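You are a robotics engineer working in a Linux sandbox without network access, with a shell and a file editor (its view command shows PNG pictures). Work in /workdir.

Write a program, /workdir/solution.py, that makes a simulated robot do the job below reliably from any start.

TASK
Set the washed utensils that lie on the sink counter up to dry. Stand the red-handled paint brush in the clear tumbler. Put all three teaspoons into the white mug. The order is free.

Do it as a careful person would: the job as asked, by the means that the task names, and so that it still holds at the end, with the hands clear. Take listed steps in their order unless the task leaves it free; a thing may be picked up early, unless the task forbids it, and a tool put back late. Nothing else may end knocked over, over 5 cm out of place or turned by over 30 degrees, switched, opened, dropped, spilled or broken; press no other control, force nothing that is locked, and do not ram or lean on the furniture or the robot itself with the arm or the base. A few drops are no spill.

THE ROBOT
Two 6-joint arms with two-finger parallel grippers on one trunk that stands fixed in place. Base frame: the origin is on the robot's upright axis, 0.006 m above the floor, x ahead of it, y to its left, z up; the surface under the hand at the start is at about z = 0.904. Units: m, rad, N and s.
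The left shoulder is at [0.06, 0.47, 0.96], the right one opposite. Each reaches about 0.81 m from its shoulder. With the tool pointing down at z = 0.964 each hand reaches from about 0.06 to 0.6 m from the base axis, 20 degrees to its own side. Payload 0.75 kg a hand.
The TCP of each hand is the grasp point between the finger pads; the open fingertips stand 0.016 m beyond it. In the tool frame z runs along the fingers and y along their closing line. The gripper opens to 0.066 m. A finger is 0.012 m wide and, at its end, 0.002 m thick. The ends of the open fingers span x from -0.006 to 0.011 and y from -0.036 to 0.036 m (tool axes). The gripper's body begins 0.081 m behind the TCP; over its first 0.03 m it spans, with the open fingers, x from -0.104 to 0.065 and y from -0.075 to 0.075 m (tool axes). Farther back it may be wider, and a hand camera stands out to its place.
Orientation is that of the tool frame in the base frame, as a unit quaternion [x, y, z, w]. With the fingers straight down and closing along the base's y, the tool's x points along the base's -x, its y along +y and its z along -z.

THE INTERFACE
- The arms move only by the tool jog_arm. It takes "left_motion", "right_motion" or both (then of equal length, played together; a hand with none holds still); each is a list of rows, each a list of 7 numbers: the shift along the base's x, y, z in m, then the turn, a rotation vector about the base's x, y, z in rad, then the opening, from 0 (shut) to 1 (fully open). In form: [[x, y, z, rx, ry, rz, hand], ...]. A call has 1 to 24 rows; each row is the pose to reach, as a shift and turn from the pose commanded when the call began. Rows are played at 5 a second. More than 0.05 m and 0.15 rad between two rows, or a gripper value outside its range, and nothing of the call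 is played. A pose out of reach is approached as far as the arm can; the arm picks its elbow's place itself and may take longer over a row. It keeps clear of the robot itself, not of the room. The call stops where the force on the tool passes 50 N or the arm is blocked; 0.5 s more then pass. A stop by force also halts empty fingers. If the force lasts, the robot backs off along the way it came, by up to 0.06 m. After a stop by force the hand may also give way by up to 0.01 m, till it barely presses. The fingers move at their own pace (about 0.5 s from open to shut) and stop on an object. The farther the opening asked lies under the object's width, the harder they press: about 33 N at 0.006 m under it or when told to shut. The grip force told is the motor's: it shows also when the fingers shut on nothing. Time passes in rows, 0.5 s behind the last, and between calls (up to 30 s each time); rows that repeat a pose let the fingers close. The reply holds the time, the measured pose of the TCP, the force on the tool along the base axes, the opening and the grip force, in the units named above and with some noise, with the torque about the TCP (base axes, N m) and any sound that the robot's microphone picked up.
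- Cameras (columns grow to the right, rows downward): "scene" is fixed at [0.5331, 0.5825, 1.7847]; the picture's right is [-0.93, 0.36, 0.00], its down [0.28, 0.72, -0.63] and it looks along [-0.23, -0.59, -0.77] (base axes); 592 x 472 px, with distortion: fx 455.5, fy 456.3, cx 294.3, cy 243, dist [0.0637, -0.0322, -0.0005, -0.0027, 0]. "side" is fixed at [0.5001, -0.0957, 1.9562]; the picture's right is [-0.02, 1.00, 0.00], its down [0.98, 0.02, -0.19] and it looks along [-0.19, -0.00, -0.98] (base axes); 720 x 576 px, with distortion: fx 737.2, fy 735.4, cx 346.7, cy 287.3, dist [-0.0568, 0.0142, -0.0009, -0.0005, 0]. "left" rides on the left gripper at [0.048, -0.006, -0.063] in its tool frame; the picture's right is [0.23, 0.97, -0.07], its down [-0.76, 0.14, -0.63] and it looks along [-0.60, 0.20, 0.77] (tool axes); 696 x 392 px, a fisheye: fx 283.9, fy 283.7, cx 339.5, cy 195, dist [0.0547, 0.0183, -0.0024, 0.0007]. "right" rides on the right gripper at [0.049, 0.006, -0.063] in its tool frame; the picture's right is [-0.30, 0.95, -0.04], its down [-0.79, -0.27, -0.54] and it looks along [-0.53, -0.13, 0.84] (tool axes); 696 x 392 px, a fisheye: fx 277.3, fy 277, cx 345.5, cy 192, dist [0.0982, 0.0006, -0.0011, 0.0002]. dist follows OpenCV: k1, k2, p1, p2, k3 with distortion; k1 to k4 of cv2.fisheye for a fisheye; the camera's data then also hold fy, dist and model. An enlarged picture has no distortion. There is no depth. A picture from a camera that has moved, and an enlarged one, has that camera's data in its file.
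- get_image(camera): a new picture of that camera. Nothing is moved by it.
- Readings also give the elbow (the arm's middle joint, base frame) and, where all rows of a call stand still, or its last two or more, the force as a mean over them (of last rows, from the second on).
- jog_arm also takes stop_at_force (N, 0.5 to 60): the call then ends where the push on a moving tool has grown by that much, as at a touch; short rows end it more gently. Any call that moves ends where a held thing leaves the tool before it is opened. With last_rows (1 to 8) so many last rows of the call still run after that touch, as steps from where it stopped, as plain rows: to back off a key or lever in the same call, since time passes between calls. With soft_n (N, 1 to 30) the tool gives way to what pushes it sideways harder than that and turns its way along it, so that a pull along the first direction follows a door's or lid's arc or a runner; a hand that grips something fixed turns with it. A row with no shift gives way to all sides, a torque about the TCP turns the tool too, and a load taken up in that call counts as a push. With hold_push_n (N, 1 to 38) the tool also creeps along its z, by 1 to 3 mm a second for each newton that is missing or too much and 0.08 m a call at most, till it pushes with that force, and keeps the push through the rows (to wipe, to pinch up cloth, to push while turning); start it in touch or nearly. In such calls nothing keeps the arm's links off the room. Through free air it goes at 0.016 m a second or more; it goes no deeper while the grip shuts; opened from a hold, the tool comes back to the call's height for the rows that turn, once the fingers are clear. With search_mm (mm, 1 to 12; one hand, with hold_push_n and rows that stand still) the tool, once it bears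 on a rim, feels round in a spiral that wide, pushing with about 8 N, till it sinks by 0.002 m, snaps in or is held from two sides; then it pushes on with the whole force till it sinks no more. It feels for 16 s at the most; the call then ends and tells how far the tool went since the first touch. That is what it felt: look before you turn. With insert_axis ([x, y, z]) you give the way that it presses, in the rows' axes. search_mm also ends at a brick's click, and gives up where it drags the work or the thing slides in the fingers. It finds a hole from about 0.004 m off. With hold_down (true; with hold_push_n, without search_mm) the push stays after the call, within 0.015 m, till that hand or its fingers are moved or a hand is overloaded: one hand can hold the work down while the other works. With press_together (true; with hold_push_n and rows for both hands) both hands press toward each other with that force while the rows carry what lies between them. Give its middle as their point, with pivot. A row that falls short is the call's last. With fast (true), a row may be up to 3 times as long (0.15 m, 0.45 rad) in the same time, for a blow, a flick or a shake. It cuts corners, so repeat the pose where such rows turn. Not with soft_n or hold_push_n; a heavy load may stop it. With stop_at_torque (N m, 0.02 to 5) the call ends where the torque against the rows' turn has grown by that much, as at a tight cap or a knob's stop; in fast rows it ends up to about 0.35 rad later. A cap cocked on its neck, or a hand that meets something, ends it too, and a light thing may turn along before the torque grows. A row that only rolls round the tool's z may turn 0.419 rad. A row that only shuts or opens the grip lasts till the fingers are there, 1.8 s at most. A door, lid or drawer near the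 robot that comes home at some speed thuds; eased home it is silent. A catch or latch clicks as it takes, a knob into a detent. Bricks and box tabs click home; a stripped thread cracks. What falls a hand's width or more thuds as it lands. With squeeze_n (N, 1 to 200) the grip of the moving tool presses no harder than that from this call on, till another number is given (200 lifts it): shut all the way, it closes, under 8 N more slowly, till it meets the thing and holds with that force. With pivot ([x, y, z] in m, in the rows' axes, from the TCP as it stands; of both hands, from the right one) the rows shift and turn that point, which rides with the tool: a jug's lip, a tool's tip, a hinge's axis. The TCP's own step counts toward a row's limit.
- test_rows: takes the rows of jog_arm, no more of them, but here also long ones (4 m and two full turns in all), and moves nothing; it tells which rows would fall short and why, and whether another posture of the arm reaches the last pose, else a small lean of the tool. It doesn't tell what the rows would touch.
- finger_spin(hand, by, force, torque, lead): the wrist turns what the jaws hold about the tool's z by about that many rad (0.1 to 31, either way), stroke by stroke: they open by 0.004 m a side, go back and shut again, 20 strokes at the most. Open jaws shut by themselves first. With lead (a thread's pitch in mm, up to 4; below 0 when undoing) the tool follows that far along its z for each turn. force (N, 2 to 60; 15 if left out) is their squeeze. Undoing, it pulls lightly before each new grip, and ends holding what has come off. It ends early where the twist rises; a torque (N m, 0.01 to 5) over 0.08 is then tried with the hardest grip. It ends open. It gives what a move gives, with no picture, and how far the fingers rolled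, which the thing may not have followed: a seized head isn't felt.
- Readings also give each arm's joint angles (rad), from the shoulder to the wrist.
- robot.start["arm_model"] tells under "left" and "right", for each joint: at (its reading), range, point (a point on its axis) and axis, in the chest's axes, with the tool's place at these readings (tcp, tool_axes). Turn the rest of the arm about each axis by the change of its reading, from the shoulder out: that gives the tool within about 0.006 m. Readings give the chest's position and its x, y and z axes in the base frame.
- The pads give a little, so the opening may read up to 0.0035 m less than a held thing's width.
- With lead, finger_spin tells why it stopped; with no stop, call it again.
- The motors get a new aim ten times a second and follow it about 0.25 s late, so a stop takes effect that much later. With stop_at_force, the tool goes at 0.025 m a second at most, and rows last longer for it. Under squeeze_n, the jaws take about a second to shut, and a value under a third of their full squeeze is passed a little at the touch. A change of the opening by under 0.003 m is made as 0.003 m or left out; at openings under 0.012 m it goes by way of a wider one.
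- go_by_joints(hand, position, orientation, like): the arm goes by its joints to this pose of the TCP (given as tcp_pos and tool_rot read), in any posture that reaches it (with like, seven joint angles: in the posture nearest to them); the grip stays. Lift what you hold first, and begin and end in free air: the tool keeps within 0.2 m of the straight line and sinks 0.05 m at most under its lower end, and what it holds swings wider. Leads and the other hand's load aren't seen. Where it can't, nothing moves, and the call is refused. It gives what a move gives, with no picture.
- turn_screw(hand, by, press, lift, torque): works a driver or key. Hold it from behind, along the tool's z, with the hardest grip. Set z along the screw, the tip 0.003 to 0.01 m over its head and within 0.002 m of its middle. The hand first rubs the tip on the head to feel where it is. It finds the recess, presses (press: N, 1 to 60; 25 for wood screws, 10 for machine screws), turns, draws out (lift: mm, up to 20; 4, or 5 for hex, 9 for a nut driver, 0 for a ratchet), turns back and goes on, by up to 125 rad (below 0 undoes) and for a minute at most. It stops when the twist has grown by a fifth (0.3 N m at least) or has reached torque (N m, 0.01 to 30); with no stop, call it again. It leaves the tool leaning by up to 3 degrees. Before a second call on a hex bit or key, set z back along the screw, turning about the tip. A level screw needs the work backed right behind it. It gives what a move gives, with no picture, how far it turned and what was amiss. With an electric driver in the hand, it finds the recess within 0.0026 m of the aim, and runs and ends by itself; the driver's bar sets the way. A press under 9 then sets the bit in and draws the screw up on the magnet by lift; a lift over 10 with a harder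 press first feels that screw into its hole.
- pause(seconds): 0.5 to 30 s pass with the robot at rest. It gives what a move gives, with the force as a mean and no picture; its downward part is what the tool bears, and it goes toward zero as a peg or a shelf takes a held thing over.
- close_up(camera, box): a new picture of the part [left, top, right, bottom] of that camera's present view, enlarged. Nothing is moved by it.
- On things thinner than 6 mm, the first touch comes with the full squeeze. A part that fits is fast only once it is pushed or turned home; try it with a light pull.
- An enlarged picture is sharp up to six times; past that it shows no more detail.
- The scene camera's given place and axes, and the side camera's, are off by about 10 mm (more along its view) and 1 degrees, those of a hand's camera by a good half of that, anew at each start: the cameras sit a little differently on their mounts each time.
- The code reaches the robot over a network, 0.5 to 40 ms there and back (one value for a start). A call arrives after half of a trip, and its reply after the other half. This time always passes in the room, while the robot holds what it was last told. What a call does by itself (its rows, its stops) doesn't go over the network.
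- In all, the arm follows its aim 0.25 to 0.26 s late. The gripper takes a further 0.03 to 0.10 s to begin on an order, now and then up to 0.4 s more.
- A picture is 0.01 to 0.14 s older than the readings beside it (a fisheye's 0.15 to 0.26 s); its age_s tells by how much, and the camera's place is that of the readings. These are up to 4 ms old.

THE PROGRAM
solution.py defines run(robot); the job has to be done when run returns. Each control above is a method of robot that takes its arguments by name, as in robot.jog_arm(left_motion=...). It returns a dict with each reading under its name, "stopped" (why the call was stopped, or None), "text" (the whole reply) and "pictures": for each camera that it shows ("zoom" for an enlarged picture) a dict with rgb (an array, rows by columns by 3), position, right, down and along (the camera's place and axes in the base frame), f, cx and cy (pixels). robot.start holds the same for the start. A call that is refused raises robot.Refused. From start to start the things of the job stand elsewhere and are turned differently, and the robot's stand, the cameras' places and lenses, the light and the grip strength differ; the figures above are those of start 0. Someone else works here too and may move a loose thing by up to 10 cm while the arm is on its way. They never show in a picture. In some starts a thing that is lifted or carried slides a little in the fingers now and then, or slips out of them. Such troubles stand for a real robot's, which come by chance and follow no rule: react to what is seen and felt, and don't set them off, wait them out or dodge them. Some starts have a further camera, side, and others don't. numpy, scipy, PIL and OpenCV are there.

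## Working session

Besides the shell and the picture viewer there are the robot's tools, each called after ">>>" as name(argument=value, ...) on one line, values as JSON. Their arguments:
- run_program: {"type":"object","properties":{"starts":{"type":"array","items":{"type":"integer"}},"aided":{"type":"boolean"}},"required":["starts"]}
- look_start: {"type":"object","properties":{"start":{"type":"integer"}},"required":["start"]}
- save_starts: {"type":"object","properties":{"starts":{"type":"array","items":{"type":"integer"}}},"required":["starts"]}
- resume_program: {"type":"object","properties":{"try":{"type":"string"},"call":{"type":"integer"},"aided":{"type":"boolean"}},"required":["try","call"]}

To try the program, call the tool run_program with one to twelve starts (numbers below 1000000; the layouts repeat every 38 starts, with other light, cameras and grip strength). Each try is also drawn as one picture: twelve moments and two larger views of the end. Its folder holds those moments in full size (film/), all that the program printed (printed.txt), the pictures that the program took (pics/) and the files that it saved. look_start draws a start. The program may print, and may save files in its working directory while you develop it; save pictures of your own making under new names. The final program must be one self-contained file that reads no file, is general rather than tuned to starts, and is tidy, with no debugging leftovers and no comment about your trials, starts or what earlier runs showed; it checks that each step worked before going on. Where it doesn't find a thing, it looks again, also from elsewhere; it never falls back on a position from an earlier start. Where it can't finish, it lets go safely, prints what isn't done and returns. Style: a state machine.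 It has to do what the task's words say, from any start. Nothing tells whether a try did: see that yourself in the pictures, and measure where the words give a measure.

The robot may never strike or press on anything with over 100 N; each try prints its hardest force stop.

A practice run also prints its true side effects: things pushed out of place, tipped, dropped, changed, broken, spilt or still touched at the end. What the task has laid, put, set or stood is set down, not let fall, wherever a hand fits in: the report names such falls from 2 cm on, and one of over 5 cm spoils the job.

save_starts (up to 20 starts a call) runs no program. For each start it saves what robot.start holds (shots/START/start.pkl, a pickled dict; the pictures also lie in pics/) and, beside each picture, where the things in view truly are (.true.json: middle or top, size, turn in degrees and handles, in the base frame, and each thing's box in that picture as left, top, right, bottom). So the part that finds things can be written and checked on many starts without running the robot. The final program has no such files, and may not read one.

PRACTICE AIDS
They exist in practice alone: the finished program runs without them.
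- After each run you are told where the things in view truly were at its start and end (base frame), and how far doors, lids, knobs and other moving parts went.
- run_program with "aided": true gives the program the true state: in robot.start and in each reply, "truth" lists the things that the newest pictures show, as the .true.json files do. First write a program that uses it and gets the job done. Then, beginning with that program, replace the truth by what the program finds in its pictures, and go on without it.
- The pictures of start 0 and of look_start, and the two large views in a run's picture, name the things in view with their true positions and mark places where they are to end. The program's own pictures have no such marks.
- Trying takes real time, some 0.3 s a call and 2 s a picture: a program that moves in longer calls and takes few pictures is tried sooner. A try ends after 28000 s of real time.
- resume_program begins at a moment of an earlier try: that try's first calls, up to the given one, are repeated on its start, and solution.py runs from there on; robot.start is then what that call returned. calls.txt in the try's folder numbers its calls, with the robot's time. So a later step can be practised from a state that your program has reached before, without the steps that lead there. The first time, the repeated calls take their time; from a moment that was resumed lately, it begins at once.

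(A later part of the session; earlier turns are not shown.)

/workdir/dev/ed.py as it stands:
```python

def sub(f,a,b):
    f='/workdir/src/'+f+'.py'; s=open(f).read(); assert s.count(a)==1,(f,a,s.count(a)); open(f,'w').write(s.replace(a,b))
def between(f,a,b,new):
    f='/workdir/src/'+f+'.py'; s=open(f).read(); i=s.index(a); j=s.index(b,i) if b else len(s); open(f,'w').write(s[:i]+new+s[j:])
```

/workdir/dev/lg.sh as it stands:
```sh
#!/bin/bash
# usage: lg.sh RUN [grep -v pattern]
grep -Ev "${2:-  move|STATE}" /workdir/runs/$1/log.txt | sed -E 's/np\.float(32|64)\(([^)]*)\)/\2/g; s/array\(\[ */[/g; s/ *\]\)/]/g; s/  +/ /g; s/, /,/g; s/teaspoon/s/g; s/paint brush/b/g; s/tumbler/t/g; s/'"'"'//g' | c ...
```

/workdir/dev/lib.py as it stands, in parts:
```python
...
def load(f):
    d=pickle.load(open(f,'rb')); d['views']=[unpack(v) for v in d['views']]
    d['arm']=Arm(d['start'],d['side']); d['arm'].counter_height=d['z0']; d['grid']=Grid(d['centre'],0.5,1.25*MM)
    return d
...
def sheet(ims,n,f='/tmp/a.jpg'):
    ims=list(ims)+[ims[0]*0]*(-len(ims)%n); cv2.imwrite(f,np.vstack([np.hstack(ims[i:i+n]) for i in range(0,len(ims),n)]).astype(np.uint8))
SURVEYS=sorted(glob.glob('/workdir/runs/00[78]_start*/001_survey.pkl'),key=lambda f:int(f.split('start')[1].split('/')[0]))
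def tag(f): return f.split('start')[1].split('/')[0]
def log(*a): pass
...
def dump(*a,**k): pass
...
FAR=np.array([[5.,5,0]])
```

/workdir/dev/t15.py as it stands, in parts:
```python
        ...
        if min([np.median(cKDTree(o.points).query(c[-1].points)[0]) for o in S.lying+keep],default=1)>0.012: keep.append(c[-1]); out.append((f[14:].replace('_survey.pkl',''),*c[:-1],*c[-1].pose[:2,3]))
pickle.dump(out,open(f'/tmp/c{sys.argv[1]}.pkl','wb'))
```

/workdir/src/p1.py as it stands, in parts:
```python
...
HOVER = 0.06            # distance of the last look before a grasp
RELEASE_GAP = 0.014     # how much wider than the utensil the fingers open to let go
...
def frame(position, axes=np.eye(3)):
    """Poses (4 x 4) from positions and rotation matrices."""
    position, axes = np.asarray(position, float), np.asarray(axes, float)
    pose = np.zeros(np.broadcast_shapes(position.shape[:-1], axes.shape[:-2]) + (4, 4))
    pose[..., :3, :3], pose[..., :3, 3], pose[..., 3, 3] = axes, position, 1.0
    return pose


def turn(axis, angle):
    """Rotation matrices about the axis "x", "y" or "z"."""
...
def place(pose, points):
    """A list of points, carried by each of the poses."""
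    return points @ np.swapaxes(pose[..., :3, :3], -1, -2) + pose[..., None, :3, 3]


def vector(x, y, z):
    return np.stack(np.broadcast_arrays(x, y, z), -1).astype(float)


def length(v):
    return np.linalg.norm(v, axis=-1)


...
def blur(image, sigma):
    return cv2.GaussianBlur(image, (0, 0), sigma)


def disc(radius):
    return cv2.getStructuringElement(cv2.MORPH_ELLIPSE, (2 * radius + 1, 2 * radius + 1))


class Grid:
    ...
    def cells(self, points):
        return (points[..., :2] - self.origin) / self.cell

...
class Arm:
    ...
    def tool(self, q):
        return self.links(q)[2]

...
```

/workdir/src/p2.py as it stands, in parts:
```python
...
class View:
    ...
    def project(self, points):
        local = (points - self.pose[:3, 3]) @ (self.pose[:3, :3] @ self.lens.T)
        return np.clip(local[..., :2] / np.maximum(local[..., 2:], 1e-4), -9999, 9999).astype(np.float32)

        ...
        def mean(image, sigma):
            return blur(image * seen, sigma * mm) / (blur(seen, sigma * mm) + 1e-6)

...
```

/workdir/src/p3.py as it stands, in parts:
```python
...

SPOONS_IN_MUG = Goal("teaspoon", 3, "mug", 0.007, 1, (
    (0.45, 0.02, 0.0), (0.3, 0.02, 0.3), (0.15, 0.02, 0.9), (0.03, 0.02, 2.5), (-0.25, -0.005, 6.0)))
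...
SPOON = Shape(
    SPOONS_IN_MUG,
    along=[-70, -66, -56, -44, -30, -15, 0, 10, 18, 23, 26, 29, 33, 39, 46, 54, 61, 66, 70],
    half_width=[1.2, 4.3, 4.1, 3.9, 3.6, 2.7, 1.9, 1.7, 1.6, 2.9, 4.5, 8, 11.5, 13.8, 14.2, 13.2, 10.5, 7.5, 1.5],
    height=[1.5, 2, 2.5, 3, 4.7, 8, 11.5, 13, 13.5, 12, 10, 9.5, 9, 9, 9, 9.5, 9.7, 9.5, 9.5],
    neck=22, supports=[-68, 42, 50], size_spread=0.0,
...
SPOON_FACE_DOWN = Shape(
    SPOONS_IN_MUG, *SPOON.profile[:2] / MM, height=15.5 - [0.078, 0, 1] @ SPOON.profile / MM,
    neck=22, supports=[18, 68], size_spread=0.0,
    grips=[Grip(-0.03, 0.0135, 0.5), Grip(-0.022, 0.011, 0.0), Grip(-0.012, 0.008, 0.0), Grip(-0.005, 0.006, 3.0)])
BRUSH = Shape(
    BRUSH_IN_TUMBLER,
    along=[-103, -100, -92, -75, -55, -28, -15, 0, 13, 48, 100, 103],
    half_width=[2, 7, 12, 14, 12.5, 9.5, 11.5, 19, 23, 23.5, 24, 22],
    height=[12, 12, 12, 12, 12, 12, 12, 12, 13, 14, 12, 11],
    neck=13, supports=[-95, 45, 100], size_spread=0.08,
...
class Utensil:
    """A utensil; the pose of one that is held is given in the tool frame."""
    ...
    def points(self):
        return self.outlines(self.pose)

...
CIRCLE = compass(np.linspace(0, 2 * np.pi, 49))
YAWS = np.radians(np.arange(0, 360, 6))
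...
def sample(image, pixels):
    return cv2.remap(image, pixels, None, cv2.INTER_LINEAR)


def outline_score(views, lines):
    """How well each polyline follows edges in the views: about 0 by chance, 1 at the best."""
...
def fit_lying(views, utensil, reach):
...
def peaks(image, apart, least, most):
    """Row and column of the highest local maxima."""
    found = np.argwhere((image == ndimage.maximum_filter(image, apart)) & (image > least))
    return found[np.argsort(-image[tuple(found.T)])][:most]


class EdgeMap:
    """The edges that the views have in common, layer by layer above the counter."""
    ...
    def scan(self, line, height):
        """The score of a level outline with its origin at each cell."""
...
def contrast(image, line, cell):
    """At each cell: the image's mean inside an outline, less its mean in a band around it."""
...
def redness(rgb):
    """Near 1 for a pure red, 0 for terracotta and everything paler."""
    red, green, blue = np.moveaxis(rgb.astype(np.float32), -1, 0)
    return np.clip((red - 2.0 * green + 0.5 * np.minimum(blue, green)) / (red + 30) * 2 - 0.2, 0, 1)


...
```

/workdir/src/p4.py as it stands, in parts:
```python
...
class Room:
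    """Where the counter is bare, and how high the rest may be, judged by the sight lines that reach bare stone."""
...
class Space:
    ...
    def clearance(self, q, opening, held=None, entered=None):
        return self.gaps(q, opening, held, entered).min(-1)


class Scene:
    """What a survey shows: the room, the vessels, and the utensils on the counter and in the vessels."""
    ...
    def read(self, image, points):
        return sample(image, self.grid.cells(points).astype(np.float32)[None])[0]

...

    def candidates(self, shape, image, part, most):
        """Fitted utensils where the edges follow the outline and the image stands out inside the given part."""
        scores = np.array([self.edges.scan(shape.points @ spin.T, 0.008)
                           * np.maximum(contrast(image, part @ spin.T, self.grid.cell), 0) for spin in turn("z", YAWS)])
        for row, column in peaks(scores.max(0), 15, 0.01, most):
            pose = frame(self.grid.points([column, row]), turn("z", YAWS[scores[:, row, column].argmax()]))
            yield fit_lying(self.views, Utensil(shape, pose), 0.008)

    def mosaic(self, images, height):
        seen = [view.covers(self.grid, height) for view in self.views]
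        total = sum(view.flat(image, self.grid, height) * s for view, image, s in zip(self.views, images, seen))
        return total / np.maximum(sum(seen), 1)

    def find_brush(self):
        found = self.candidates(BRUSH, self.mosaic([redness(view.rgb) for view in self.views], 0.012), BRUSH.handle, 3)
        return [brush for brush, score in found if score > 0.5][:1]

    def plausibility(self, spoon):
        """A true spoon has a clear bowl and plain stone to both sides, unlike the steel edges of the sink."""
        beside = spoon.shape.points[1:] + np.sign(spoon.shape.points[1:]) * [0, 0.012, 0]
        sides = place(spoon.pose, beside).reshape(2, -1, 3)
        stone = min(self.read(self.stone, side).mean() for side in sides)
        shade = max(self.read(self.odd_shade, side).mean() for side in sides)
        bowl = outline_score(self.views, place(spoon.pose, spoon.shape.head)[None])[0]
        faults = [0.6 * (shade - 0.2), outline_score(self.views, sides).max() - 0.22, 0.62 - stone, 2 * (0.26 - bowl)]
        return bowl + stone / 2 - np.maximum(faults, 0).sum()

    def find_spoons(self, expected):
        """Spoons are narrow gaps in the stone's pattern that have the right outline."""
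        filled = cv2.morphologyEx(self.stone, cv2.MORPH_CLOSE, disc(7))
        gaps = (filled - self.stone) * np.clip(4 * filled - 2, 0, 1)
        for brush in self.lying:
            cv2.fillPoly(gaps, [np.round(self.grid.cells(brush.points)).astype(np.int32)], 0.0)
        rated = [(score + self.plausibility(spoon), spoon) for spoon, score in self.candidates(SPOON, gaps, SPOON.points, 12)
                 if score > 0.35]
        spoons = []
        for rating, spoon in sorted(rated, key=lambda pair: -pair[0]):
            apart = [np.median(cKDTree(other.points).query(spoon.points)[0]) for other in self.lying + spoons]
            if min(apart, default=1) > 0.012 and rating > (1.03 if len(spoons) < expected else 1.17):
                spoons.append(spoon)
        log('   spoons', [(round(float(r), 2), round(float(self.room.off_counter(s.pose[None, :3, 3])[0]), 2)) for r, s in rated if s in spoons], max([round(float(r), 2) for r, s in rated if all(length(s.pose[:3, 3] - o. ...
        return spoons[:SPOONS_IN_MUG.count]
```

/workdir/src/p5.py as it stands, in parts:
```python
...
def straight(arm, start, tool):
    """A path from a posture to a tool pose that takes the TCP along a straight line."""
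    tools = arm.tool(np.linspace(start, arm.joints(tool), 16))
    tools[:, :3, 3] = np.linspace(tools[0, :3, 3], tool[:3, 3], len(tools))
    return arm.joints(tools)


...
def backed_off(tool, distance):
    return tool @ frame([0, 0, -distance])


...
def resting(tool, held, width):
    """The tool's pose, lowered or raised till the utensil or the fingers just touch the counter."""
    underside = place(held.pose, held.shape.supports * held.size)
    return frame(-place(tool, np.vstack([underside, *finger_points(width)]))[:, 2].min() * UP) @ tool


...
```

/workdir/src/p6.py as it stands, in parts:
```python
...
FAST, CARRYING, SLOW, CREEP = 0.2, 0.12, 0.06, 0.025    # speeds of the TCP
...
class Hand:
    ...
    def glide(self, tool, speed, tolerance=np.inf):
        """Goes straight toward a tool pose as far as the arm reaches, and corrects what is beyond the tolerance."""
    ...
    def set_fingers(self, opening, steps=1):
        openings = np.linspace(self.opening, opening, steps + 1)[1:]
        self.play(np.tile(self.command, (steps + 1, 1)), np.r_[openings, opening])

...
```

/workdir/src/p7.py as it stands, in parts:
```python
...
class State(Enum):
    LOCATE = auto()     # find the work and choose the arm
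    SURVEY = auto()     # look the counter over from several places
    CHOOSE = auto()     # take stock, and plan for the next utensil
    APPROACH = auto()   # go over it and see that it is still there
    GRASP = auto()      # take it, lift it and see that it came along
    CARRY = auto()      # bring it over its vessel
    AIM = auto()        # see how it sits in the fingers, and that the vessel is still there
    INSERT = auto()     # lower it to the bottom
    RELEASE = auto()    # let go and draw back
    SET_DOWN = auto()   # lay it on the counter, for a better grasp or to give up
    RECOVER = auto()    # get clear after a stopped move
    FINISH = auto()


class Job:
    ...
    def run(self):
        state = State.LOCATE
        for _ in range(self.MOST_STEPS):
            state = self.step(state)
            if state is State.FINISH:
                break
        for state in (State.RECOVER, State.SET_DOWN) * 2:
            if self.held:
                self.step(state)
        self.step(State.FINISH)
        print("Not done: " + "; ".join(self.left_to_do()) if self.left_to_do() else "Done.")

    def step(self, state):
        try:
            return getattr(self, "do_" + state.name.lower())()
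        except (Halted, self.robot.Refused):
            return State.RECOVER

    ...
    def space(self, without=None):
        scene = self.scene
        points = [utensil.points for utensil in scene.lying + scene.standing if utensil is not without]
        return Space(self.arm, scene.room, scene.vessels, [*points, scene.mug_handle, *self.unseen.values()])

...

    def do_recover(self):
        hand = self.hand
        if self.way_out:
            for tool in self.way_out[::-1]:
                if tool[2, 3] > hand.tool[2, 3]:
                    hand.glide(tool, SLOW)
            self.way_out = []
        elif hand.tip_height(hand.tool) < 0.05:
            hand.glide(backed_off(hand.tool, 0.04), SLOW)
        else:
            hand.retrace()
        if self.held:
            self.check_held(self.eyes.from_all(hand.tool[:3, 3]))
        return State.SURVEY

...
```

```bash
cd /workdir/dev && python3 - <<'E'
from ed import *
between('p4','    def candidates(','    def mosaic(','''    def candidates(self, shapes, image, part, most):
        """Fitted utensils where the edges follow the outline and the image stands out inside the given part."""
        scores = np.array([self.edges.scan(shapes[0].points @ spin.T, 0.008)
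                           * np.maximum(contrast(image, part @ spin.T, self.grid.cell), 0) for spin in turn("z", YAWS)])
        for row, column in peaks(scores.max(0), 15, 0.01, most):
            pose = frame(self.grid.points([column, row]), turn("z", YAWS[scores[:, row, column].argmax()]))
            yield max((fit_lying(self.views, Utensil(shape, pose), 0.008) for shape in shapes), key=lambda fit: fit[1])

''')
sub('p4','''        found = self.candidates(BRUSH, self.mosaic([redness(view.rgb) for view in self.views], 0.012), BRUSH.handle, 3)
        return [brush for brush, score in found if score > 0.5][:1]''','''        red = self.mosaic([redness(view.rgb) for view in self.views], 0.012)
        return [brush for brush, score in self.candidates([BRUSH], red, BRUSH.handle, 3) if score > 0.5][:1]''')
sub('p4','''        rated = [(score + self.plausibility(spoon), spoon) for spoon, score in self.candidates(SPOON, gaps, SPOON.points, 12)
                 if score > 0.35]
''','''        found = self.candidates([SPOON, SPOON_FACE_DOWN], gaps - 0.5 * self.stone, SPOON.points, 20)
        rated = [(score + self.plausibility(spoon), spoon) for spoon, score in found if score > 0.35]
''')
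E
cat > t26.py <<'E'
from lib import *
fs=sorted(glob.glob('/workdir/runs/017*/*survey.pkl'))+sorted(glob.glob('/workdir/runs/01[68]*/*survey.pkl')); out=[]
for f in fs[int(sys.argv[1])::2]:
    d=load(f); V=d['views']; S=Scene.__new__(Scene); S.views=V; S.room=R=Room(V,d['grid'],d['arm'].shoulder,FAR); S.grid=R.fine; S.edges=EdgeMap(V,S.grid)
    S.stone=np.clip(np.sort(R.agreement,0)[-3:].mean(0),0,1); S.lying=S.find_brush()
    shade = blur(S.mosaic([np.log(view.rgb + np.float32(20)).mean(2) for view in V], 0.0), 1.5); S.odd_shade = np.abs(shade - np.median(shade[R.bare]))
    filled=cv2.morphologyEx(S.stone,cv2.MORPH_CLOSE,disc(7)); gaps=(filled-S.stone)*np.clip(4*filled-2,0,1)
    for b in S.lying: cv2.fillPoly(gaps,[np.round(S.grid.cells(b.points)).astype(np.int32)],0.0)
    known=[(l.max(0)+l.min(0))[:2]/2 for l in d['lines'] if l[:,2].max()<0.03 and length(np.ptp(l,axis=0))<0.17]+[np.array(t['centre'][:2]) for t in d['truth'] if t['name']=='teaspoon' and t['centre'][2]-d['z0']<0.02]
    C=[]
    for i,(u,sc) in enumerate(S.candidates([SPOON,SPOON_FACE_DOWN],gaps-0.5*S.stone,SPOON.points,24)):
        beside=u.shape.points[1:]+np.sign(u.shape.points[1:])*[0,0.012,0]; sides=place(u.pose,beside).reshape(2,-1,3)
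        st=sorted(S.read(S.stone,x).mean() for x in sides)
        other=fit_lying(V,Utensil(SPOON if u.shape is not SPOON else SPOON_FACE_DOWN,u.pose),0.008)[1] if sc>0.35 else 0
        C.append((sc+S.plausibility(u),sc,outline_score(V,place(u.pose,u.shape.head)[None])[0],*st,max(S.read(S.odd_shade,x).mean() for x in sides),outline_score(V,sides).max(),i,u.shape is not SPOON,sc-other,min([length(u.pose[:2,3]-k) for k in known],default=1),u))
    keep=[]
    for c in sorted(C,key=lambda c:-c[0]):
        if min([np.median(cKDTree(o.points).query(c[-1].points)[0]) for o in S.lying+keep],default=1)>0.012: keep.append(c[-1]); out.append((f[14:].replace('_survey.pkl',''),*c[:-1],*c[-1].pose[:2,3]))
    for k in known:
        if not any(length(u.pose[:2,3]-k)<0.015 for u in keep): print('no candidate',f,k)
pickle.dump(out,open(f'/tmp/c{sys.argv[1]}.pkl','wb'))
E
cat > t27.py <<'E'
import pickle,numpy as np
np.set_printoptions(precision=2,suppress=True,linewidth=200)
C=sorted(pickle.load(open('/tmp/c0.pkl','rb'))+pickle.load(open('/tmp/c1.pkl','rb')),key=lambda c:-c[1]); A=np.array([c[1:] for c in C],float)
true=A[:,10]<0.015; T=A[true]; print('rating score bowl stlo sthi shade edge rank down margin dist x y'); print(len(T),T.min(0),np.percentile(T,5,0),np.percentile(T,95,0),T.max(0),sep='\n')
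print('weak or down true')
for c,t in zip(C,true):
    if t and (c[1]<1.12 or c[9] or c[8]>8): print(c[0],np.array(c[1:],float))
print('false'); n=0
for c,t in zip(C,true):
    if not t and c[2]>0.35 and n<25: n+=1; print(c[0],np.array(c[1:],float))
print([int(((~true)&(A[:,1]>0.35)&(A[:,0]>k)).sum()) for k in (1.03,.95,.9,.85,.8,.75,.7)], len(set(c[0] for c in C)))
E
export OMP_NUM_THREADS=1; (python3 t26.py 0 & python3 t26.py 1; wait) | head -30; python3 t27.py
```

```text
no candidate /workdir/runs/017_start25/004_survey.pkl [ 0.571 -0.241]
no candidate /workdir/runs/017_start25/010_survey.pkl [ 0.43  -0.376]
no candidate /workdir/runs/016_start17/003_survey.pkl [ 0.545 -0.147]
no candidate /workdir/runs/016_start17/003_survey.pkl [ 0.619 -0.181]
no candidate /workdir/runs/016_start17/016_survey.pkl [ 0.619 -0.181]
no candidate /workdir/runs/016_start23/001_survey.pkl [ 0.474 -0.084]
no candidate /workdir/runs/016_start23/001_survey.pkl [ 0.543 -0.065]
no candidate /workdir/runs/016_start23/001_survey.pkl [ 0.609 -0.159]
no candidate /workdir/runs/016_start23/017_survey.pkl [ 0.609 -0.159]
no candidate /workdir/runs/016_start25/001_survey.pkl [ 0.571 -0.241]
no candidate /workdir/runs/018_start0/001_survey.pkl [ 0.31 -0.02]
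no candidate /workdir/runs/018_start31/006_survey.pkl [ 0.406 -0.137]
no candidate /workdir/runs/018_start31/006_survey.pkl [ 0.49  -0.152]
no candidate /workdir/runs/018_start37/001_survey.pkl [ 0.339 -0.171]
no candidate /workdir/runs/018_start37/001_survey.pkl [ 0.513 -0.102]
no candidate /workdir/runs/018_start37/001_survey.pkl [ 0.575 -0.144]
no candidate /workdir/runs/018_start37/014_survey.pkl [ 0.575 -0.144]
no candidate /workdir/runs/017_start25/007_survey.pkl [ 0.43  -0.376]
no candidate /workdir/runs/017_start25/007_survey.pkl [ 0.571 -0.241]
no candidate /workdir/runs/016_start17/001_survey.pkl [ 0.545 -0.147]
no candidate /workdir/runs/016_start17/001_survey.pkl [ 0.619 -0.181]
no candidate /workdir/runs/016_start17/008_survey.pkl [ 0.619 -0.181]
no candidate /workdir/runs/016_start23/009_survey.pkl [ 0.543 -0.065]
no candidate /workdir/runs/016_start23/009_survey.pkl [ 0.609 -0.159]
no candidate /workdir/runs/016_start25/006_survey.pkl [ 0.571 -0.241]
no candidate /workdir/runs/018_start31/001_survey.pkl [ 0.406 -0.137]
no candidate /workdir/runs/018_start31/001_survey.pkl [ 0.49  -0.152]
no candidate /workdir/runs/018_start31/001_survey.pkl [ 0.363 -0.132]
no candidate /workdir/runs/018_start31/011_survey.pkl [ 0.49  -0.152]
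no candidate /workdir/runs/018_start37/006_survey.pkl [ 0.513 -0.102]
rating score bowl stlo sthi shade edge rank down margin dist x y
181
[ 0.8   0.26  0.27  0.42  0.75  0.06 -0.07  0.    0.    0.04  0.    0.3  -0.4 ]
[ 1.14  0.48  0.31  0.69  0.79  0.09  0.02  0.    0.    0.09  0.    0.36 -0.35]
[ 1.49  0.62  0.48  0.9   0.91  0.29  0.24  3.    0.    0.25  0.    0.64 -0.07]
[1.54 0.64 0.53 0.91 0.93 0.38 0.3  6.   1.   0.3  0.01 0.66 0.02]
weak or down true
017_start13/007 [ 1.52  0.6   0.52  0.86  0.88  0.24  0.03  2.    1.    0.15  0.    0.42 -0.15]
017_start25/007 [ 1.45  0.54  0.53  0.82  0.84  0.25 -0.06  1.    1.    0.19  0.01  0.41  0.02]
017_start25/010 [ 1.42  0.49  0.51  0.86  0.86  0.22 -0.07  1.    1.    0.1   0.    0.41  0.02]
017_start13/010 [ 1.4   0.54  0.41  0.88  0.89  0.13  0.02  1.    1.    0.1   0.    0.42 -0.15]
016_start24/006 [ 1.11  0.41  0.35  0.71  0.84  0.09  0.06  1.    0.    0.17  0.    0.64 -0.24]
017_start13/007 [ 1.1   0.5   0.3   0.69  0.85  0.1   0.26  1.    0.    0.12  0.    0.58 -0.17]
016_start23/009 [ 1.1   0.48  0.27  0.7   0.88  0.1   0.02  1.    0.    0.21  0.    0.6  -0.14]
017_start24/010 [ 1.1   0.59  0.32  0.54  0.79  0.17  0.14  2.    0.    0.08  0.    0.45 -0.35]
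018_start27/007 [ 1.09  0.53  0.31  0.58  0.84  0.19  0.15  0.    0.    0.23  0.    0.58 -0.16]
018_start31/001 [ 0.95  0.26  0.32  0.77  0.77  0.22  0.15  3.    0.    0.26  0.01  0.52 -0.16]
018_start31/011 [ 0.93  0.27  0.33  0.73  0.75  0.27  0.14  1.    0.    0.27  0.01  0.52 -0.16]
017_start25/004 [ 0.8   0.44  0.35  0.42  0.76  0.09  0.11  4.    1.    0.08  0.01  0.43 -0.39]
false
018_start31/011 [ 1.06  0.36  0.34  0.75  0.76  0.21  0.12  3.    1.    0.05  0.03  0.5  -0.13]
016_start24/027 [0.98 0.5  0.34 0.63 0.64 0.48 0.19 0.   0.   0.14 1.   0.71 0.08]
016_start24/006 [0.98 0.48 0.37 0.67 0.69 0.52 0.24 2.   0.   0.21 0.28 0.72 0.08]
018_start31/011 [ 0.96  0.65  0.37  0.59  0.64  0.45  0.4  16.    1.    0.16  0.42  0.8   0.15]
018_start31/006 [0.95 0.5  0.28 0.7  0.76 0.48 0.23 4.   1.   0.02 0.35 0.39 0.21]
018_start34/034 [0.95 0.57 0.35 0.67 0.79 0.58 0.29 1.   1.   0.07 1.   0.35 0.2 ]
016_start17/024 [0.93 0.45 0.27 0.69 0.89 0.43 0.13 1.   0.   0.05 1.   0.39 0.16]
016_start4/027 [ 0.93  0.41  0.35  0.71  0.85  0.5   0.19 12.    1.    0.09  0.46  0.52  0.18]
018_start0/001 [ 0.92  0.49  0.25  0.64  0.81  0.4   0.09 11.    0.    0.05  0.3   0.29  0.29]
016_start24/001 [0.91 0.57 0.25 0.8  0.88 0.63 0.25 8.   1.   0.01 0.3  0.47 0.16]
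016_start24/001 [0.91 0.43 0.28 0.78 0.8  0.53 0.22 5.   0.   0.13 0.29 0.72 0.08]
016_start16/016 [0.91 0.36 0.26 0.78 0.88 0.35 0.13 4.   0.   0.04 1.   0.35 0.06]
016_start20/028 [0.89 0.45 0.23 0.82 0.83 0.45 0.22 2.   1.   0.05 1.   0.36 0.14]
018_start0/024 [0.89 0.5  0.32 0.68 0.71 0.42 0.37 1.   1.   0.06 1.   0.28 0.26]
016_start21/001 [0.88 0.49 0.23 0.77 0.86 0.47 0.16 7.   1.   0.02 0.21 0.39 0.08]
018_start0/011 [0.88 0.49 0.28 0.59 0.81 0.41 0.26 1.   1.   0.11 0.37 0.28 0.26]
016_start24/022 [0.87 0.48 0.34 0.59 0.62 0.55 0.24 0.   0.   0.18 1.   0.72 0.08]
018_start28/025 [0.87 0.44 0.3  0.59 0.82 0.43 0.23 9.   1.   0.02 1.   0.37 0.2 ]
016_start24/022 [0.85 0.37 0.31 0.69 0.75 0.49 0.21 9.   1.   0.07 1.   0.63 0.06]
018_start32/025 [0.85 0.39 0.3  0.59 0.62 0.35 0.24 2.   0.   0.05 1.   0.75 0.11]
016_start17/031 [0.85 0.38 0.24 0.7  0.89 0.34 0.15 7.   0.   0.06 1.   0.39 0.15]
016_start25/011 [ 0.84  0.38  0.32  0.56  0.86  0.33  0.23 10.    1.    0.01  0.27  0.45  0.09]
017_start25/001 [0.83 0.48 0.22 0.7  0.83 0.4  0.17 3.   1.   0.02 0.29 0.41 0.19]
016_start4/011 [ 0.82  0.46  0.31  0.75  0.88  0.59  0.31 18.    1.    0.06  0.22  0.56  0.18]
016_start25/006 [0.82 0.49 0.21 0.71 0.81 0.37 0.24 8.   1.   0.04 0.36 0.4  0.18]
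[1, 4, 12, 19, 32, 46, 70] 128
```

```bash
cd /workdir/dev && cat > t28.py <<'E'
import pickle,numpy as np
np.set_printoptions(precision=2,suppress=True,linewidth=200)
C=pickle.load(open('/tmp/c0.pkl','rb'))+pickle.load(open('/tmp/c1.pkl','rb')); C=[c for c in C if c[2]>0.35]; A=np.array([c[1:] for c in C],float)
r,sc,bowl,lo,hi,sh,ed=A.T[:7]; true=(A[:,10]<0.022)
for c in C:
    if '017_start25' in c[0] and c[-1]<-0.3: print(c[0],np.array(c[1:],float))
P=lambda x:np.maximum(x,0)
for w in (0,0.3,0.5):
  for a,s0 in ((0.6,0.2),(1,0.2),(1.5,0.25),(2,0.28)):
    st=lo*(1-w)+hi*w
    R=sc+bowl+st/2-P(a*(sh-s0))-P(ed-0.22)-P(0.62-st)-P(2*(0.26-bowl))
    print(w,a,s0,np.sort(R[true])[:8],np.sort(R[~true])[::-1][:8])
E
python3 t28.py
```

```text
017_start25/001 [-0.    0.37  0.18  0.31  0.88  0.58  0.21 11.    0.    0.    0.26  0.27 -0.35]
017_start25/004 [ 0.8   0.44  0.35  0.42  0.76  0.09  0.11  4.    1.    0.08  0.01  0.43 -0.39]
0 0.6 0.2 [0.8  1.09 1.1  1.1  1.1  1.11 1.13 1.14] [1.06 0.98 0.98 0.96 0.95 0.95 0.93 0.93]
0 1 0.2 [0.8  1.09 1.1  1.1  1.1  1.11 1.11 1.14] [1.06 0.87 0.86 0.85 0.85 0.84 0.83 0.83]
0 1.5 0.25 [0.8  1.09 1.1  1.1  1.1  1.11 1.14 1.15] [1.07 0.85 0.82 0.81 0.81 0.81 0.8  0.8 ]
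0 2 0.28 [0.8  1.09 1.1  1.1  1.1  1.11 1.14 1.15] [1.07 0.86 0.82 0.82 0.81 0.8  0.8  0.77]
0.3 0.6 0.2 [0.95 1.13 1.13 1.13 1.14 1.16 1.17 1.17] [1.07 0.98 0.98 0.98 0.97 0.96 0.96 0.95]
0.3 1 0.2 [0.95 1.13 1.13 1.13 1.13 1.16 1.17 1.17] [1.06 0.89 0.89 0.88 0.88 0.87 0.86 0.86]
0.3 1.5 0.25 [0.95 1.13 1.13 1.13 1.16 1.17 1.17 1.17] [1.07 0.91 0.9  0.9  0.86 0.84 0.84 0.84]
0.3 2 0.28 [0.95 1.13 1.13 1.13 1.16 1.17 1.17 1.17] [1.07 0.92 0.91 0.91 0.88 0.87 0.84 0.84]
0.5 0.6 0.2 [1.06 1.14 1.14 1.15 1.15 1.16 1.18 1.19] [1.07 0.99 0.99 0.99 0.98 0.98 0.98 0.97]
0.5 1 0.2 [1.06 1.13 1.14 1.14 1.15 1.16 1.18 1.19] [1.06 0.95 0.93 0.92 0.89 0.88 0.88 0.88]
0.5 1.5 0.25 [1.06 1.14 1.14 1.15 1.16 1.18 1.18 1.19] [1.07 0.98 0.94 0.93 0.88 0.87 0.87 0.85]
0.5 2 0.28 [1.06 1.14 1.14 1.15 1.16 1.18 1.18 1.19] [1.07 0.98 0.95 0.95 0.91 0.88 0.88 0.87]
```

```bash
cd /workdir/dev && python3 - <<'E'
from ed import *
sub('p4','''        stone = min(self.read(self.stone, side).mean() for side in sides)''','''        stone = self.read(self.stone, np.vstack(sides)).mean()''')
sub('p4','faults = [0.6 * (shade - 0.2), outline','faults = [shade - 0.2, outline')
sub('p4','''            apart = [np.median(cKDTree(other.points).query(spoon.points)[0]) for other in self.lying + spoons]
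            if min(apart, default=1) > 0.012 and rating > (1.03 if len(spoons) < expected else 1.17):''','''            apart = [np.median(cKDTree(other.points).query(part)[0]) for other in self.lying + spoons
                     for part in (spoon.points, place(spoon.pose, spoon.shape.head))]
            if min(apart, default=1) > 0.01 and rating > (1.0 if len(spoons) < expected else 1.17):''')
E
cat > t29.py <<'E'
from lib import *
fs=sorted(glob.glob('/workdir/runs/017*/*survey.pkl'))+sorted(glob.glob('/workdir/runs/01[4568]*/*survey.pkl'))
for f in fs[int(sys.argv[1])::2]:
    d=load(f); V=d['views']; S=Scene.__new__(Scene); S.views=V; S.room=R=Room(V,d['grid'],d['arm'].shoulder,FAR); S.grid=R.fine; S.edges=EdgeMap(V,S.grid)
    S.stone=np.clip(np.sort(R.agreement,0)[-3:].mean(0),0,1); S.lying=S.find_brush()
    shade = blur(S.mosaic([np.log(view.rgb + np.float32(20)).mean(2) for view in V], 0.0), 1.5); S.odd_shade = np.abs(shade - np.median(shade[R.bare]))
    known=[(l.max(0)+l.min(0))[:2]/2 for l in d['lines'] if l[:,2].max()<0.03 and length(np.ptp(l,axis=0))<0.17]
    F=S.find_spoons(3)
    new=[(u.pose[:2,3],u.shape is SPOON) for u in F if u.shape is not SPOON or all(length(u.pose[:2,3]-k)>0.015 for k in known)]; lost=[k for k in known if all(length(u.pose[:2,3]-k)>0.015 for u in F)]
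    if new or lost: print(f[14:],'new',new,'lost',lost)
E
export OMP_NUM_THREADS=1; (timeout 560 python3 -u t29.py 0 & timeout 560 python3 -u t29.py 1; wait) | head -30
```

```text
017_start13/010_survey.pkl new [(array([ 0.417, -0.15 ]), False)] lost []
017_start13/007_survey.pkl new [(array([ 0.417, -0.15 ]), False)] lost []
017_start24/004_survey.pkl new [(array([ 0.453, -0.347]), True)] lost []
017_start24/010_survey.pkl new [(array([ 0.423, -0.317]), True), (array([ 0.454, -0.347]), True)] lost []
017_start25/004_survey.pkl new [(array([ 0.431, -0.388]), False)] lost []
017_start25/010_survey.pkl new [(array([0.406, 0.019]), False)] lost []
017_start25/007_survey.pkl new [(array([0.406, 0.019]), False)] lost []
014_start1/020_survey.pkl new [(array([ 0.684, -0.086]), True)] lost []
014_start1/027_survey.pkl new [(array([ 0.471, -0.212]), True)] lost []
014_start19/021_survey.pkl new [(array([ 0.375, -0.055]), False), (array([0.872, 0.185]), True)] lost []
014_start35/007_survey.pkl new [(array([0.755, 0.175]), False)] lost []
014_start35/015_survey.pkl new [(array([0.751, 0.175]), False)] lost []
014_start35/034_survey.pkl new [(array([0.723, 0.12 ]), False)] lost []
014_start35/044_survey.pkl new [(array([0.736, 0.208]), False)] lost []
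015_start13/011_survey.pkl new [(array([ 0.62 , -0.251]), True)] lost []
015_start14/031_survey.pkl new [(array([0.378, 0.086]), False)] lost []
015_start15/025_survey.pkl new [(array([0.474, 0.18 ]), True), (array([0.402, 0.147]), False)] lost []
016_start22/003_survey.pkl new [(array([ 0.66 , -0.288]), True)] lost []
```

```bash
cd /workdir/dev && cat > t30.py <<'E'
from lib import *
fs=['/workdir/runs/'+x+'_survey.pkl' for x in '014_start1/020 014_start1/027 014_start19/021 014_start35/007 014_start35/015 014_start35/034 014_start35/044 015_start13/011 015_start14/031 015_start15/025 016_start22/003'.split()]
ims=[]
for f in fs:
    d=load(f); V=d['views']; S=Scene.__new__(Scene); S.views=V; S.room=R=Room(V,d['grid'],d['arm'].shoulder,FAR); S.grid=R.fine; S.edges=EdgeMap(V,S.grid)
    S.stone=np.clip(np.sort(R.agreement,0)[-3:].mean(0),0,1); S.lying=S.find_brush()
    shade = blur(S.mosaic([np.log(view.rgb + np.float32(20)).mean(2) for view in V], 0.0), 1.5); S.odd_shade = np.abs(shade - np.median(shade[R.bare]))
    known=[(l.max(0)+l.min(0))[:2]/2 for l in d['lines'] if l[:,2].max()<0.03 and length(np.ptp(l,axis=0))<0.17]
    for u in S.find_spoons(3):
        if all(length(u.pose[:2,3]-k)>0.015 for k in known):
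            beside=u.shape.points[1:]+np.sign(u.shape.points[1:])*[0,0.012,0]; sides=place(u.pose,beside).reshape(2,-1,3)
            cov=[sample(v.clear,v.project(u.points)[None]).mean() for v in V]
            print(f[14:29],f'score {outline_score(V,u.points[None])[0]:.2f} plaus {S.plausibility(u):.2f} stone',np.array([S.read(S.stone,x).mean() for x in sides]).round(2),'shade',np.array([S.read(S.odd_shade,x).mean() for x in sides]).round(2),'edge',outline_score(V,sides).round(2),'bowl',outline_score(V,place(u.pose,u.shape.head)[None]).round(2),'inb',S.read(S.stone,place(u.pose,vector(np.linspace(.035,.06,8),0,0))).mean().round(2),'views',np.sum(cov).round(1))
            v=min([v for v,c in zip(V,cov) if c>0.9] or V,key=lambda v:length(v.pose[:3,3]-u.pose[:3,3]))
            p=v.project(u.pose[:3,3]+0.1*CIRCLE); m=(p.min(0)+p.max(0))/2; r=np.ptp(p,axis=0).max()/2
            M=np.array([[110/r,0,110-m[0]*110/r],[0,110/r,110-m[1]*110/r]],np.float32); im=cv2.warpAffine(v.rgb[...,::-1].copy(),M,(220,220))
            for x in (v.project(u.points[::3])@M[:,:2].T+M[:,2]).astype(int): cv2.circle(im,tuple(map(int,x)),1,(0,255,0),-1)
            ims.append(im)
sheet(ims,7)
E
OMP_NUM_THREADS=1 python3 t30.py
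```

```text
014_start1/020_ score 0.46 plaus 0.61 stone [0.78 0.59] shade [0.15 0.1 ] edge [0.11 0.05] bowl [0.27] inb 0.07 views 5.6
014_start1/027_ score 0.41 plaus 0.60 stone [0.72 0.71] shade [0.23 0.17] edge [0.12 0.05] bowl [0.27] inb 0.89 views 6.8
014_start19/021 score 0.46 plaus 0.58 stone [0.78 0.38] shade [0.22 0.33] edge [0.05 0.07] bowl [0.46] inb 0.7 views 4.7
014_start19/021 score 0.52 plaus 0.52 stone [0.7 0.7] shade [0.32 0.31] edge [0.43 0.4 ] bowl [0.5] inb 0.18 views 4.5
014_start35/007 score 0.50 plaus 0.52 stone [0.65 0.66] shade [0.11 0.21] edge [0.32 0.29] bowl [0.3] inb 0.57 views 5.9
014_start35/015 score 0.56 plaus 0.60 stone [0.71 0.67] shade [0.13 0.21] edge [0.41 0.28] bowl [0.46] inb 0.52 views 3.5
014_start35/034 score 0.43 plaus 0.70 stone [0.85 0.83] shade [0.11 0.25] edge [0.1  0.09] bowl [0.33] inb 0.49 views 4.8
014_start35/044 score 0.63 plaus 0.49 stone [0.64 0.7 ] shade [0.11 0.29] edge [0.33 0.46] bowl [0.49] inb 0.87 views 6.0
015_start13/011 score 0.48 plaus 0.64 stone [0.63 0.85] shade [0.1 0.1] edge [-0.02  0.04] bowl [0.27] inb 0.25 views 8.2
015_start14/031 score 0.39 plaus 0.68 stone [0.91 0.8 ] shade [0.21 0.3 ] edge [0.17 0.08] bowl [0.36] inb 0.87 views 6.0
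015_start15/025 score 0.48 plaus 0.62 stone [0.62 0.63] shade [0.19 0.27] edge [0.1  0.23] bowl [0.39] inb 0.65 views 5.8
015_start15/025 score 0.42 plaus 0.63 stone [0.69 0.87] shade [0.28 0.19] edge [0.22 0.17] bowl [0.33] inb 0.68 views 6.5
016_start22/003 score 0.57 plaus 0.72 stone [0.73 0.81] shade [0.07 0.1 ] edge [0.01 0.09] bowl [0.34] inb 0.19 views 6.9
```

View /tmp/a.jpg

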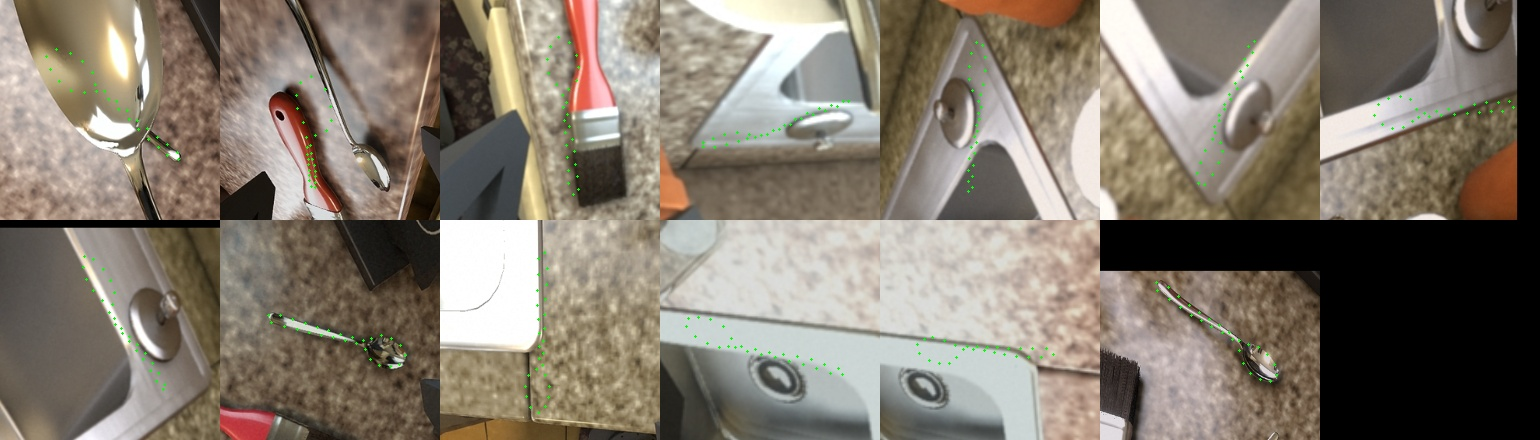

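```bash
cd /workdir/dev && sed -i "s#glob.glob('/workdir/runs/01\[68\]\*/\*survey.pkl')#glob.glob('/workdir/runs/01[4568]*/*survey.pkl')#; s#,i,u.shape is not SPOON,sc-other,#,i,u.shape is not SPOON,S.read(S.stone,place(u.pose,vector(np.linspace(.035,.06,8),0,0))).mean(),#; /other=fit_lying/d; /no candidate/d; /for k in known:\$/d" t26.py && export OMP_NUM_THREADS=1 && (timeout 570 python3 t26.py 0 & timeout 570 python3 t26.py 1; wait) | head; cat > t28.py <<'E'
import pickle,numpy as np
np.set_printoptions(precision=2,suppress=True,linewidth=200)
C=pickle.load(open('/tmp/c0.pkl','rb'))+pickle.load(open('/tmp/c1.pkl','rb')); C=[c for c in C if c[2]>0.35]; A=np.array([c[1:] for c in C],float)
r,sc,bowl,lo,hi,sh,ed=A.T[:7]; inb=A[:,9]; true=(A[:,10]<0.022)
for k in ([0.684,-0.086],[0.62,-0.251],[0.66,-0.288]): true|=np.hypot(*(A[:,-2:]-k).T)<0.002
print(true.sum(),np.percentile(inb[true],[0,50,90,97,100]))
P=lambda x:np.maximum(x,0); st=(lo+hi)/2
for a,s0 in ((0,0),(0.5,0.3),(0.5,0.4),(1,0.4),(1,0.5),(0.3,0.2)):
  for e in (1,2):
    R=sc+bowl+st/2-P(sh-.2)-P(e*(ed-0.22))-P(0.62-st)-P(2*(0.26-bowl))-P(a*(inb-s0))
    print(a,s0,e,np.sort(R[true])[:8],np.sort(R[~true])[::-1][:8])
E
python3 t28.py
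```

```text
179 [0.04 0.17 0.23 0.26 0.3 ]
0 0 1 [1.06 1.13 1.14 1.14 1.15 1.16 1.18 1.19] [1.06 0.95 0.93 0.92 0.89 0.88 0.88 0.88]
0 0 2 [1.06 1.1  1.11 1.12 1.13 1.14 1.15 1.16] [1.06 0.93 0.93 0.9  0.88 0.88 0.87 0.87]
0.5 0.3 1 [1.06 1.13 1.14 1.14 1.15 1.16 1.18 1.19] [1.06 0.95 0.93 0.92 0.89 0.88 0.88 0.88]
0.5 0.3 2 [1.06 1.1  1.11 1.12 1.13 1.14 1.15 1.16] [1.06 0.93 0.93 0.9  0.88 0.88 0.87 0.87]
0.5 0.4 1 [1.06 1.13 1.14 1.14 1.15 1.16 1.18 1.19] [1.06 0.95 0.93 0.92 0.89 0.88 0.88 0.88]
0.5 0.4 2 [1.06 1.1  1.11 1.12 1.13 1.14 1.15 1.16] [1.06 0.93 0.93 0.9  0.88 0.88 0.87 0.87]
1 0.4 1 [1.06 1.13 1.14 1.14 1.15 1.16 1.18 1.19] [1.06 0.95 0.93 0.92 0.89 0.88 0.88 0.88]
1 0.4 2 [1.06 1.1  1.11 1.12 1.13 1.14 1.15 1.16] [1.06 0.93 0.93 0.9  0.88 0.88 0.87 0.87]
1 0.5 1 [1.06 1.13 1.14 1.14 1.15 1.16 1.18 1.19] [1.06 0.95 0.93 0.92 0.89 0.88 0.88 0.88]
1 0.5 2 [1.06 1.1  1.11 1.12 1.13 1.14 1.15 1.16] [1.06 0.93 0.93 0.9  0.88 0.88 0.87 0.87]
0.3 0.2 1 [1.06 1.13 1.14 1.14 1.15 1.16 1.18 1.19] [1.06 0.95 0.93 0.92 0.89 0.88 0.88 0.88]
0.3 0.2 2 [1.06 1.1  1.11 1.12 1.13 1.14 1.15 1.15] [1.06 0.93 0.93 0.9  0.88 0.88 0.87 0.87]
```

```bash
cd /workdir/dev && rm /tmp/c0.pkl /tmp/c1.pkl; export OMP_NUM_THREADS=1; (python3 t26.py 0 & python3 t26.py 1; wait) | head; python3 t28.py
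```

```text
Still running in the background as job /tmp/bash_jobs.1000/983c95cc050a (pid 7166).
```

```bash
cd /workdir && for d in runs/01[34568]_start*; do echo -n "$(grep -c side $d/calls.txt) "; done; echo; cat dev/tr.py | head -30
```

```text
0 0 0 0 0 0 0 0 0 0 0 0 0 0 0 0 0 0 0 0 0 0 0 0 0 0 0 0 0 0 0 0 0 0 0 0 0 0 0 0 
import pickle,glob,sys,numpy as np
# prints the dumps at which a vessel's true place changed
for run in sorted(glob.glob('/workdir/runs/'+sys.argv[1])):
    last={}
    for f in sorted(glob.glob(run+'/*.pkl')):
        d=pickle.load(open(f,'rb')); T=d['truth'] or []
        if isinstance(T,dict): T=[t for v in T.values() for t in v]
        for t in T:
            n=t.get('name') or t.get('thing')
            if not n.endswith(('mug','tumbler','canister','sign','cloves')) or 'centre' not in t: continue
            p=np.array(t['centre'])
            if n in last and np.linalg.norm(p-last[n])>0.0025: print(run.split('/')[-1],f.split('/')[-1][:-4],n[-8:],((p-last[n])*1e3).round())
            last[n]=p
```

```bash
cat /tmp/bash_jobs.1000/983c95cc050a/stdout; cd /workdir; python3 - <<'E'
import pickle,glob
print([(f.split('start')[1].split('/')[0]) for f in sorted(glob.glob('runs/01[34568]_start*/001_survey.pkl')) if not any(v['camera']=='side' for v in pickle.load(open(f,'rb'))['views'])])
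E
cd dev; python3 tr.py '018_*' | head -40
```

```text
298 [0.03 0.34 0.5  0.56 0.76]
0 0 1 [1.06 1.07 1.12 1.13 1.14 1.14 1.15 1.16] [1.19 1.16 1.14 1.13 1.1  1.07 1.06 1.06]
0 0 2 [1.06 1.07 1.1  1.11 1.12 1.12 1.13 1.14] [1.14 1.1  1.07 1.06 1.06 0.98 0.97 0.97]
0.5 0.3 1 [0.96 1.07 1.1  1.11 1.11 1.11 1.11 1.12] [1.05 1.04 1.04 1.03 0.99 0.94 0.93 0.92]
0.5 0.3 2 [0.96 1.04 1.04 1.07 1.1  1.1  1.1  1.11] [1.04 0.92 0.9  0.87 0.86 0.86 0.84 0.84]
0.5 0.4 1 [1.01 1.07 1.12 1.13 1.14 1.14 1.15 1.15] [1.1  1.09 1.08 1.04 1.01 0.98 0.98 0.94]
0.5 0.4 2 [1.01 1.07 1.09 1.09 1.1  1.12 1.13 1.14] [1.09 0.97 0.92 0.91 0.9  0.89 0.89 0.86]
1 0.4 1 [0.96 1.06 1.07 1.09 1.12 1.13 1.13 1.14] [1.04 1.04 1.04 1.01 0.98 0.96 0.92 0.89]
1 0.4 2 [0.96 1.06 1.06 1.07 1.07 1.07 1.1  1.12] [1.04 0.9  0.86 0.86 0.85 0.84 0.84 0.83]
1 0.5 1 [1.06 1.07 1.12 1.13 1.14 1.14 1.15 1.16] [1.14 1.14 1.06 1.04 1.01 0.98 0.95 0.95]
1 0.5 2 [1.06 1.07 1.1  1.11 1.12 1.12 1.13 1.14] [1.14 0.95 0.94 0.93 0.93 0.91 0.9  0.88]
0.3 0.2 1 [0.97 1.07 1.09 1.1  1.1  1.11 1.12 1.12] [1.07 1.06 1.05 1.04 0.97 0.97 0.93 0.92]
0.3 0.2 2 [0.97 1.04 1.04 1.07 1.08 1.09 1.1  1.1 ] [1.05 0.96 0.91 0.88 0.87 0.87 0.87 0.86]
[]
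018_start0 015_bottom pped mug [3. 0. 0.]
018_start27 019_bottom pped mug [ 3. -7.  0.]
018_start27 025_survey tumbler [2. 2. 0.]
018_start29 013_bottom pped mug [ -9. -16.   0.]
018_start31 015_bottom pped mug [-7. 12.  0.]
018_start31 024_survey tumbler [-3. -3.  0.]
018_start34 028_bottom pped mug [-4. -1.  0.]
018_start34 033_bottom pped mug [ -4. -11.   0.]
018_start37 027_bottom tumbler [0. 6. 0.]
```

```bash
cd /workdir/dev && python3 - <<'E'
from ed import *
between('p4','    def plausibility(','    def find_spoons(','''    def plausibility(self, spoon):
        """A true spoon has a clear, curved bowl and plain stone around it, unlike the steel edges of the sink."""
        beside = spoon.shape.points[1:] + np.sign(spoon.shape.points[1:]) * [0, 0.012, 0]
        sides = place(spoon.pose, beside).reshape(2, -1, 3)
        stone = self.read(self.stone, np.vstack(sides)).mean()
        shade = max(self.read(self.odd_shade, side).mean() for side in sides)
        edges_beside = outline_score(self.views, sides).max()
        bowl = outline_score(self.views, place(spoon.pose, spoon.shape.head)[None])[0]
        flatness = self.read(self.stone, place(spoon.pose, vector(np.linspace(0.035, 0.06, 8), 0, 0))).mean()
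        faults = [0.62 - stone, shade - 0.2, 2 * (edges_beside - 0.22), 2 * (0.26 - bowl), flatness - 0.4]
        return bowl + stone / 2 - np.maximum(faults, 0).sum()

''')
sub('p4','(1.0 if len','(0.95 if len')
sub('p7','''    RECOVER = auto()    # get clear after a stopped move
''','''    LET_GO = auto()     # put it down where the hand is, if there is no way to a better place
    RECOVER = auto()    # get clear after a stopped move or after pictures that make no sense
''')
sub('p7','for state in (State.RECOVER, State.SET_DOWN) * 2:','for state in [State.RECOVER, State.SET_DOWN] * 2 + [State.LET_GO]:')
sub('p7','''        except (Halted, self.robot.Refused):
            return State.RECOVER''','''        except (Halted, self.robot.Refused, ValueError, cv2.error) as trouble:
            print(f"Step {state.name} was cut short: {trouble}")
            return State.RECOVER if self.hand else State.LOCATE''')
sub('p7','''    def do_recover(self):''','''    def do_let_go(self):
        hand = self.hand
        path = straight(self.arm, hand.q, resting(hand.tool, self.held, self.grasp.width))
        free = np.cumprod(self.space().clearance(path, hand.opening, self.held) > 0).sum()
        hand.glide(self.arm.tool(path[max(free - 1, 0)]), CREEP)
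        self.held = None
        hand.set_fingers(self.grasp.width + RELEASE_GAP, 4)
        hand.glide(backed_off(hand.tool, HOVER), SLOW)
        return State.FINISH

    def do_recover(self):''')
E
cat show.py | head -30; S=380 N=4 python3 show.py 018_start29 12 13; cp /tmp/a.jpg /tmp/b.jpg; W=170 ./lg.sh 018_start29 | awk '/held 12/,/survey 14/' | head -20
```

```text
from lib import *
# usage: show.py RUN n[:view] ...   overlays of dumps
run=sys.argv[1]; ims=[]; S=int(__import__('os').environ.get('S',400)); N=int(__import__('os').environ.get('N',4))
SH={'teaspoon':SPOON,'paint brush':BRUSH}
for a in sys.argv[2:]:
    n,_,k=a.partition(':'); f=glob.glob(f'/workdir/runs/{run}/{int(n):03d}_*.pkl')[0]; d=load(f); v=d['views'][int(k or 0)]
    im=v.rgb[...,::-1].copy(); T=d['arm'].tool(d['q'])
    def draw(P,c,r=1):
        for p in v.project(P): cv2.circle(im,(int(round(p[0])),int(round(p[1]))),r,c,-1)
    if d.get('held'): h=d['held']; draw(place(T@h[1],SH[h[0]].points*h[2]),(0,255,0))
    if 'lying' in d: h=d['lying']; draw(place(h[1],SH[h[0]].points*h[2]),(0,255,0))
    for r in d.get('rims',[])+([d['rim']] if 'rim' in d else []): draw(rim_lines(r),(255,0,255),2)
    for P in d.get('lines',[]): draw(P,(0,255,255))
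    h,w=im.shape[:2]; m=max(h,w); im=cv2.copyMakeBorder(im,0,m-h,0,m-w,cv2.BORDER_CONSTANT)
    im=cv2.resize(im,(S,S),interpolation=cv2.INTER_AREA); cv2.putText(im,a+' '+f.split('_')[-1][:-4],(4,14),0,0.5,(0,255,255),1); ims.append(im)
sheet(ims,min(N,len(ims)))
 442 held 12 0.76 open 6.3 tip [-1. -0. -0.] roll -14
 442 rim mug right 0.25 0.39 [-1. -0.]
 442 rim mug scene 0.84 1.00 [-1. -1.]
 442 rim mug side 0.77 0.79 [0. 0.]
 456 bottom 13 0.0059 [-1. -1. 10.]
 456 rim mug scene 0.74 0.92 [ -8. -17.]
 456 rim mug side 0.63 0.83 [ 7. -9.]
 515 spoons [(1.32,0.0)] -0.24
 524 survey 14 [(b,[0.315,-0.062]),(s,[0.541,-0.12])] [s,s] [(jar,[0.572,0.088]),(mug,[0.442,0.064]),(t,[0.498,-0.262])]
```

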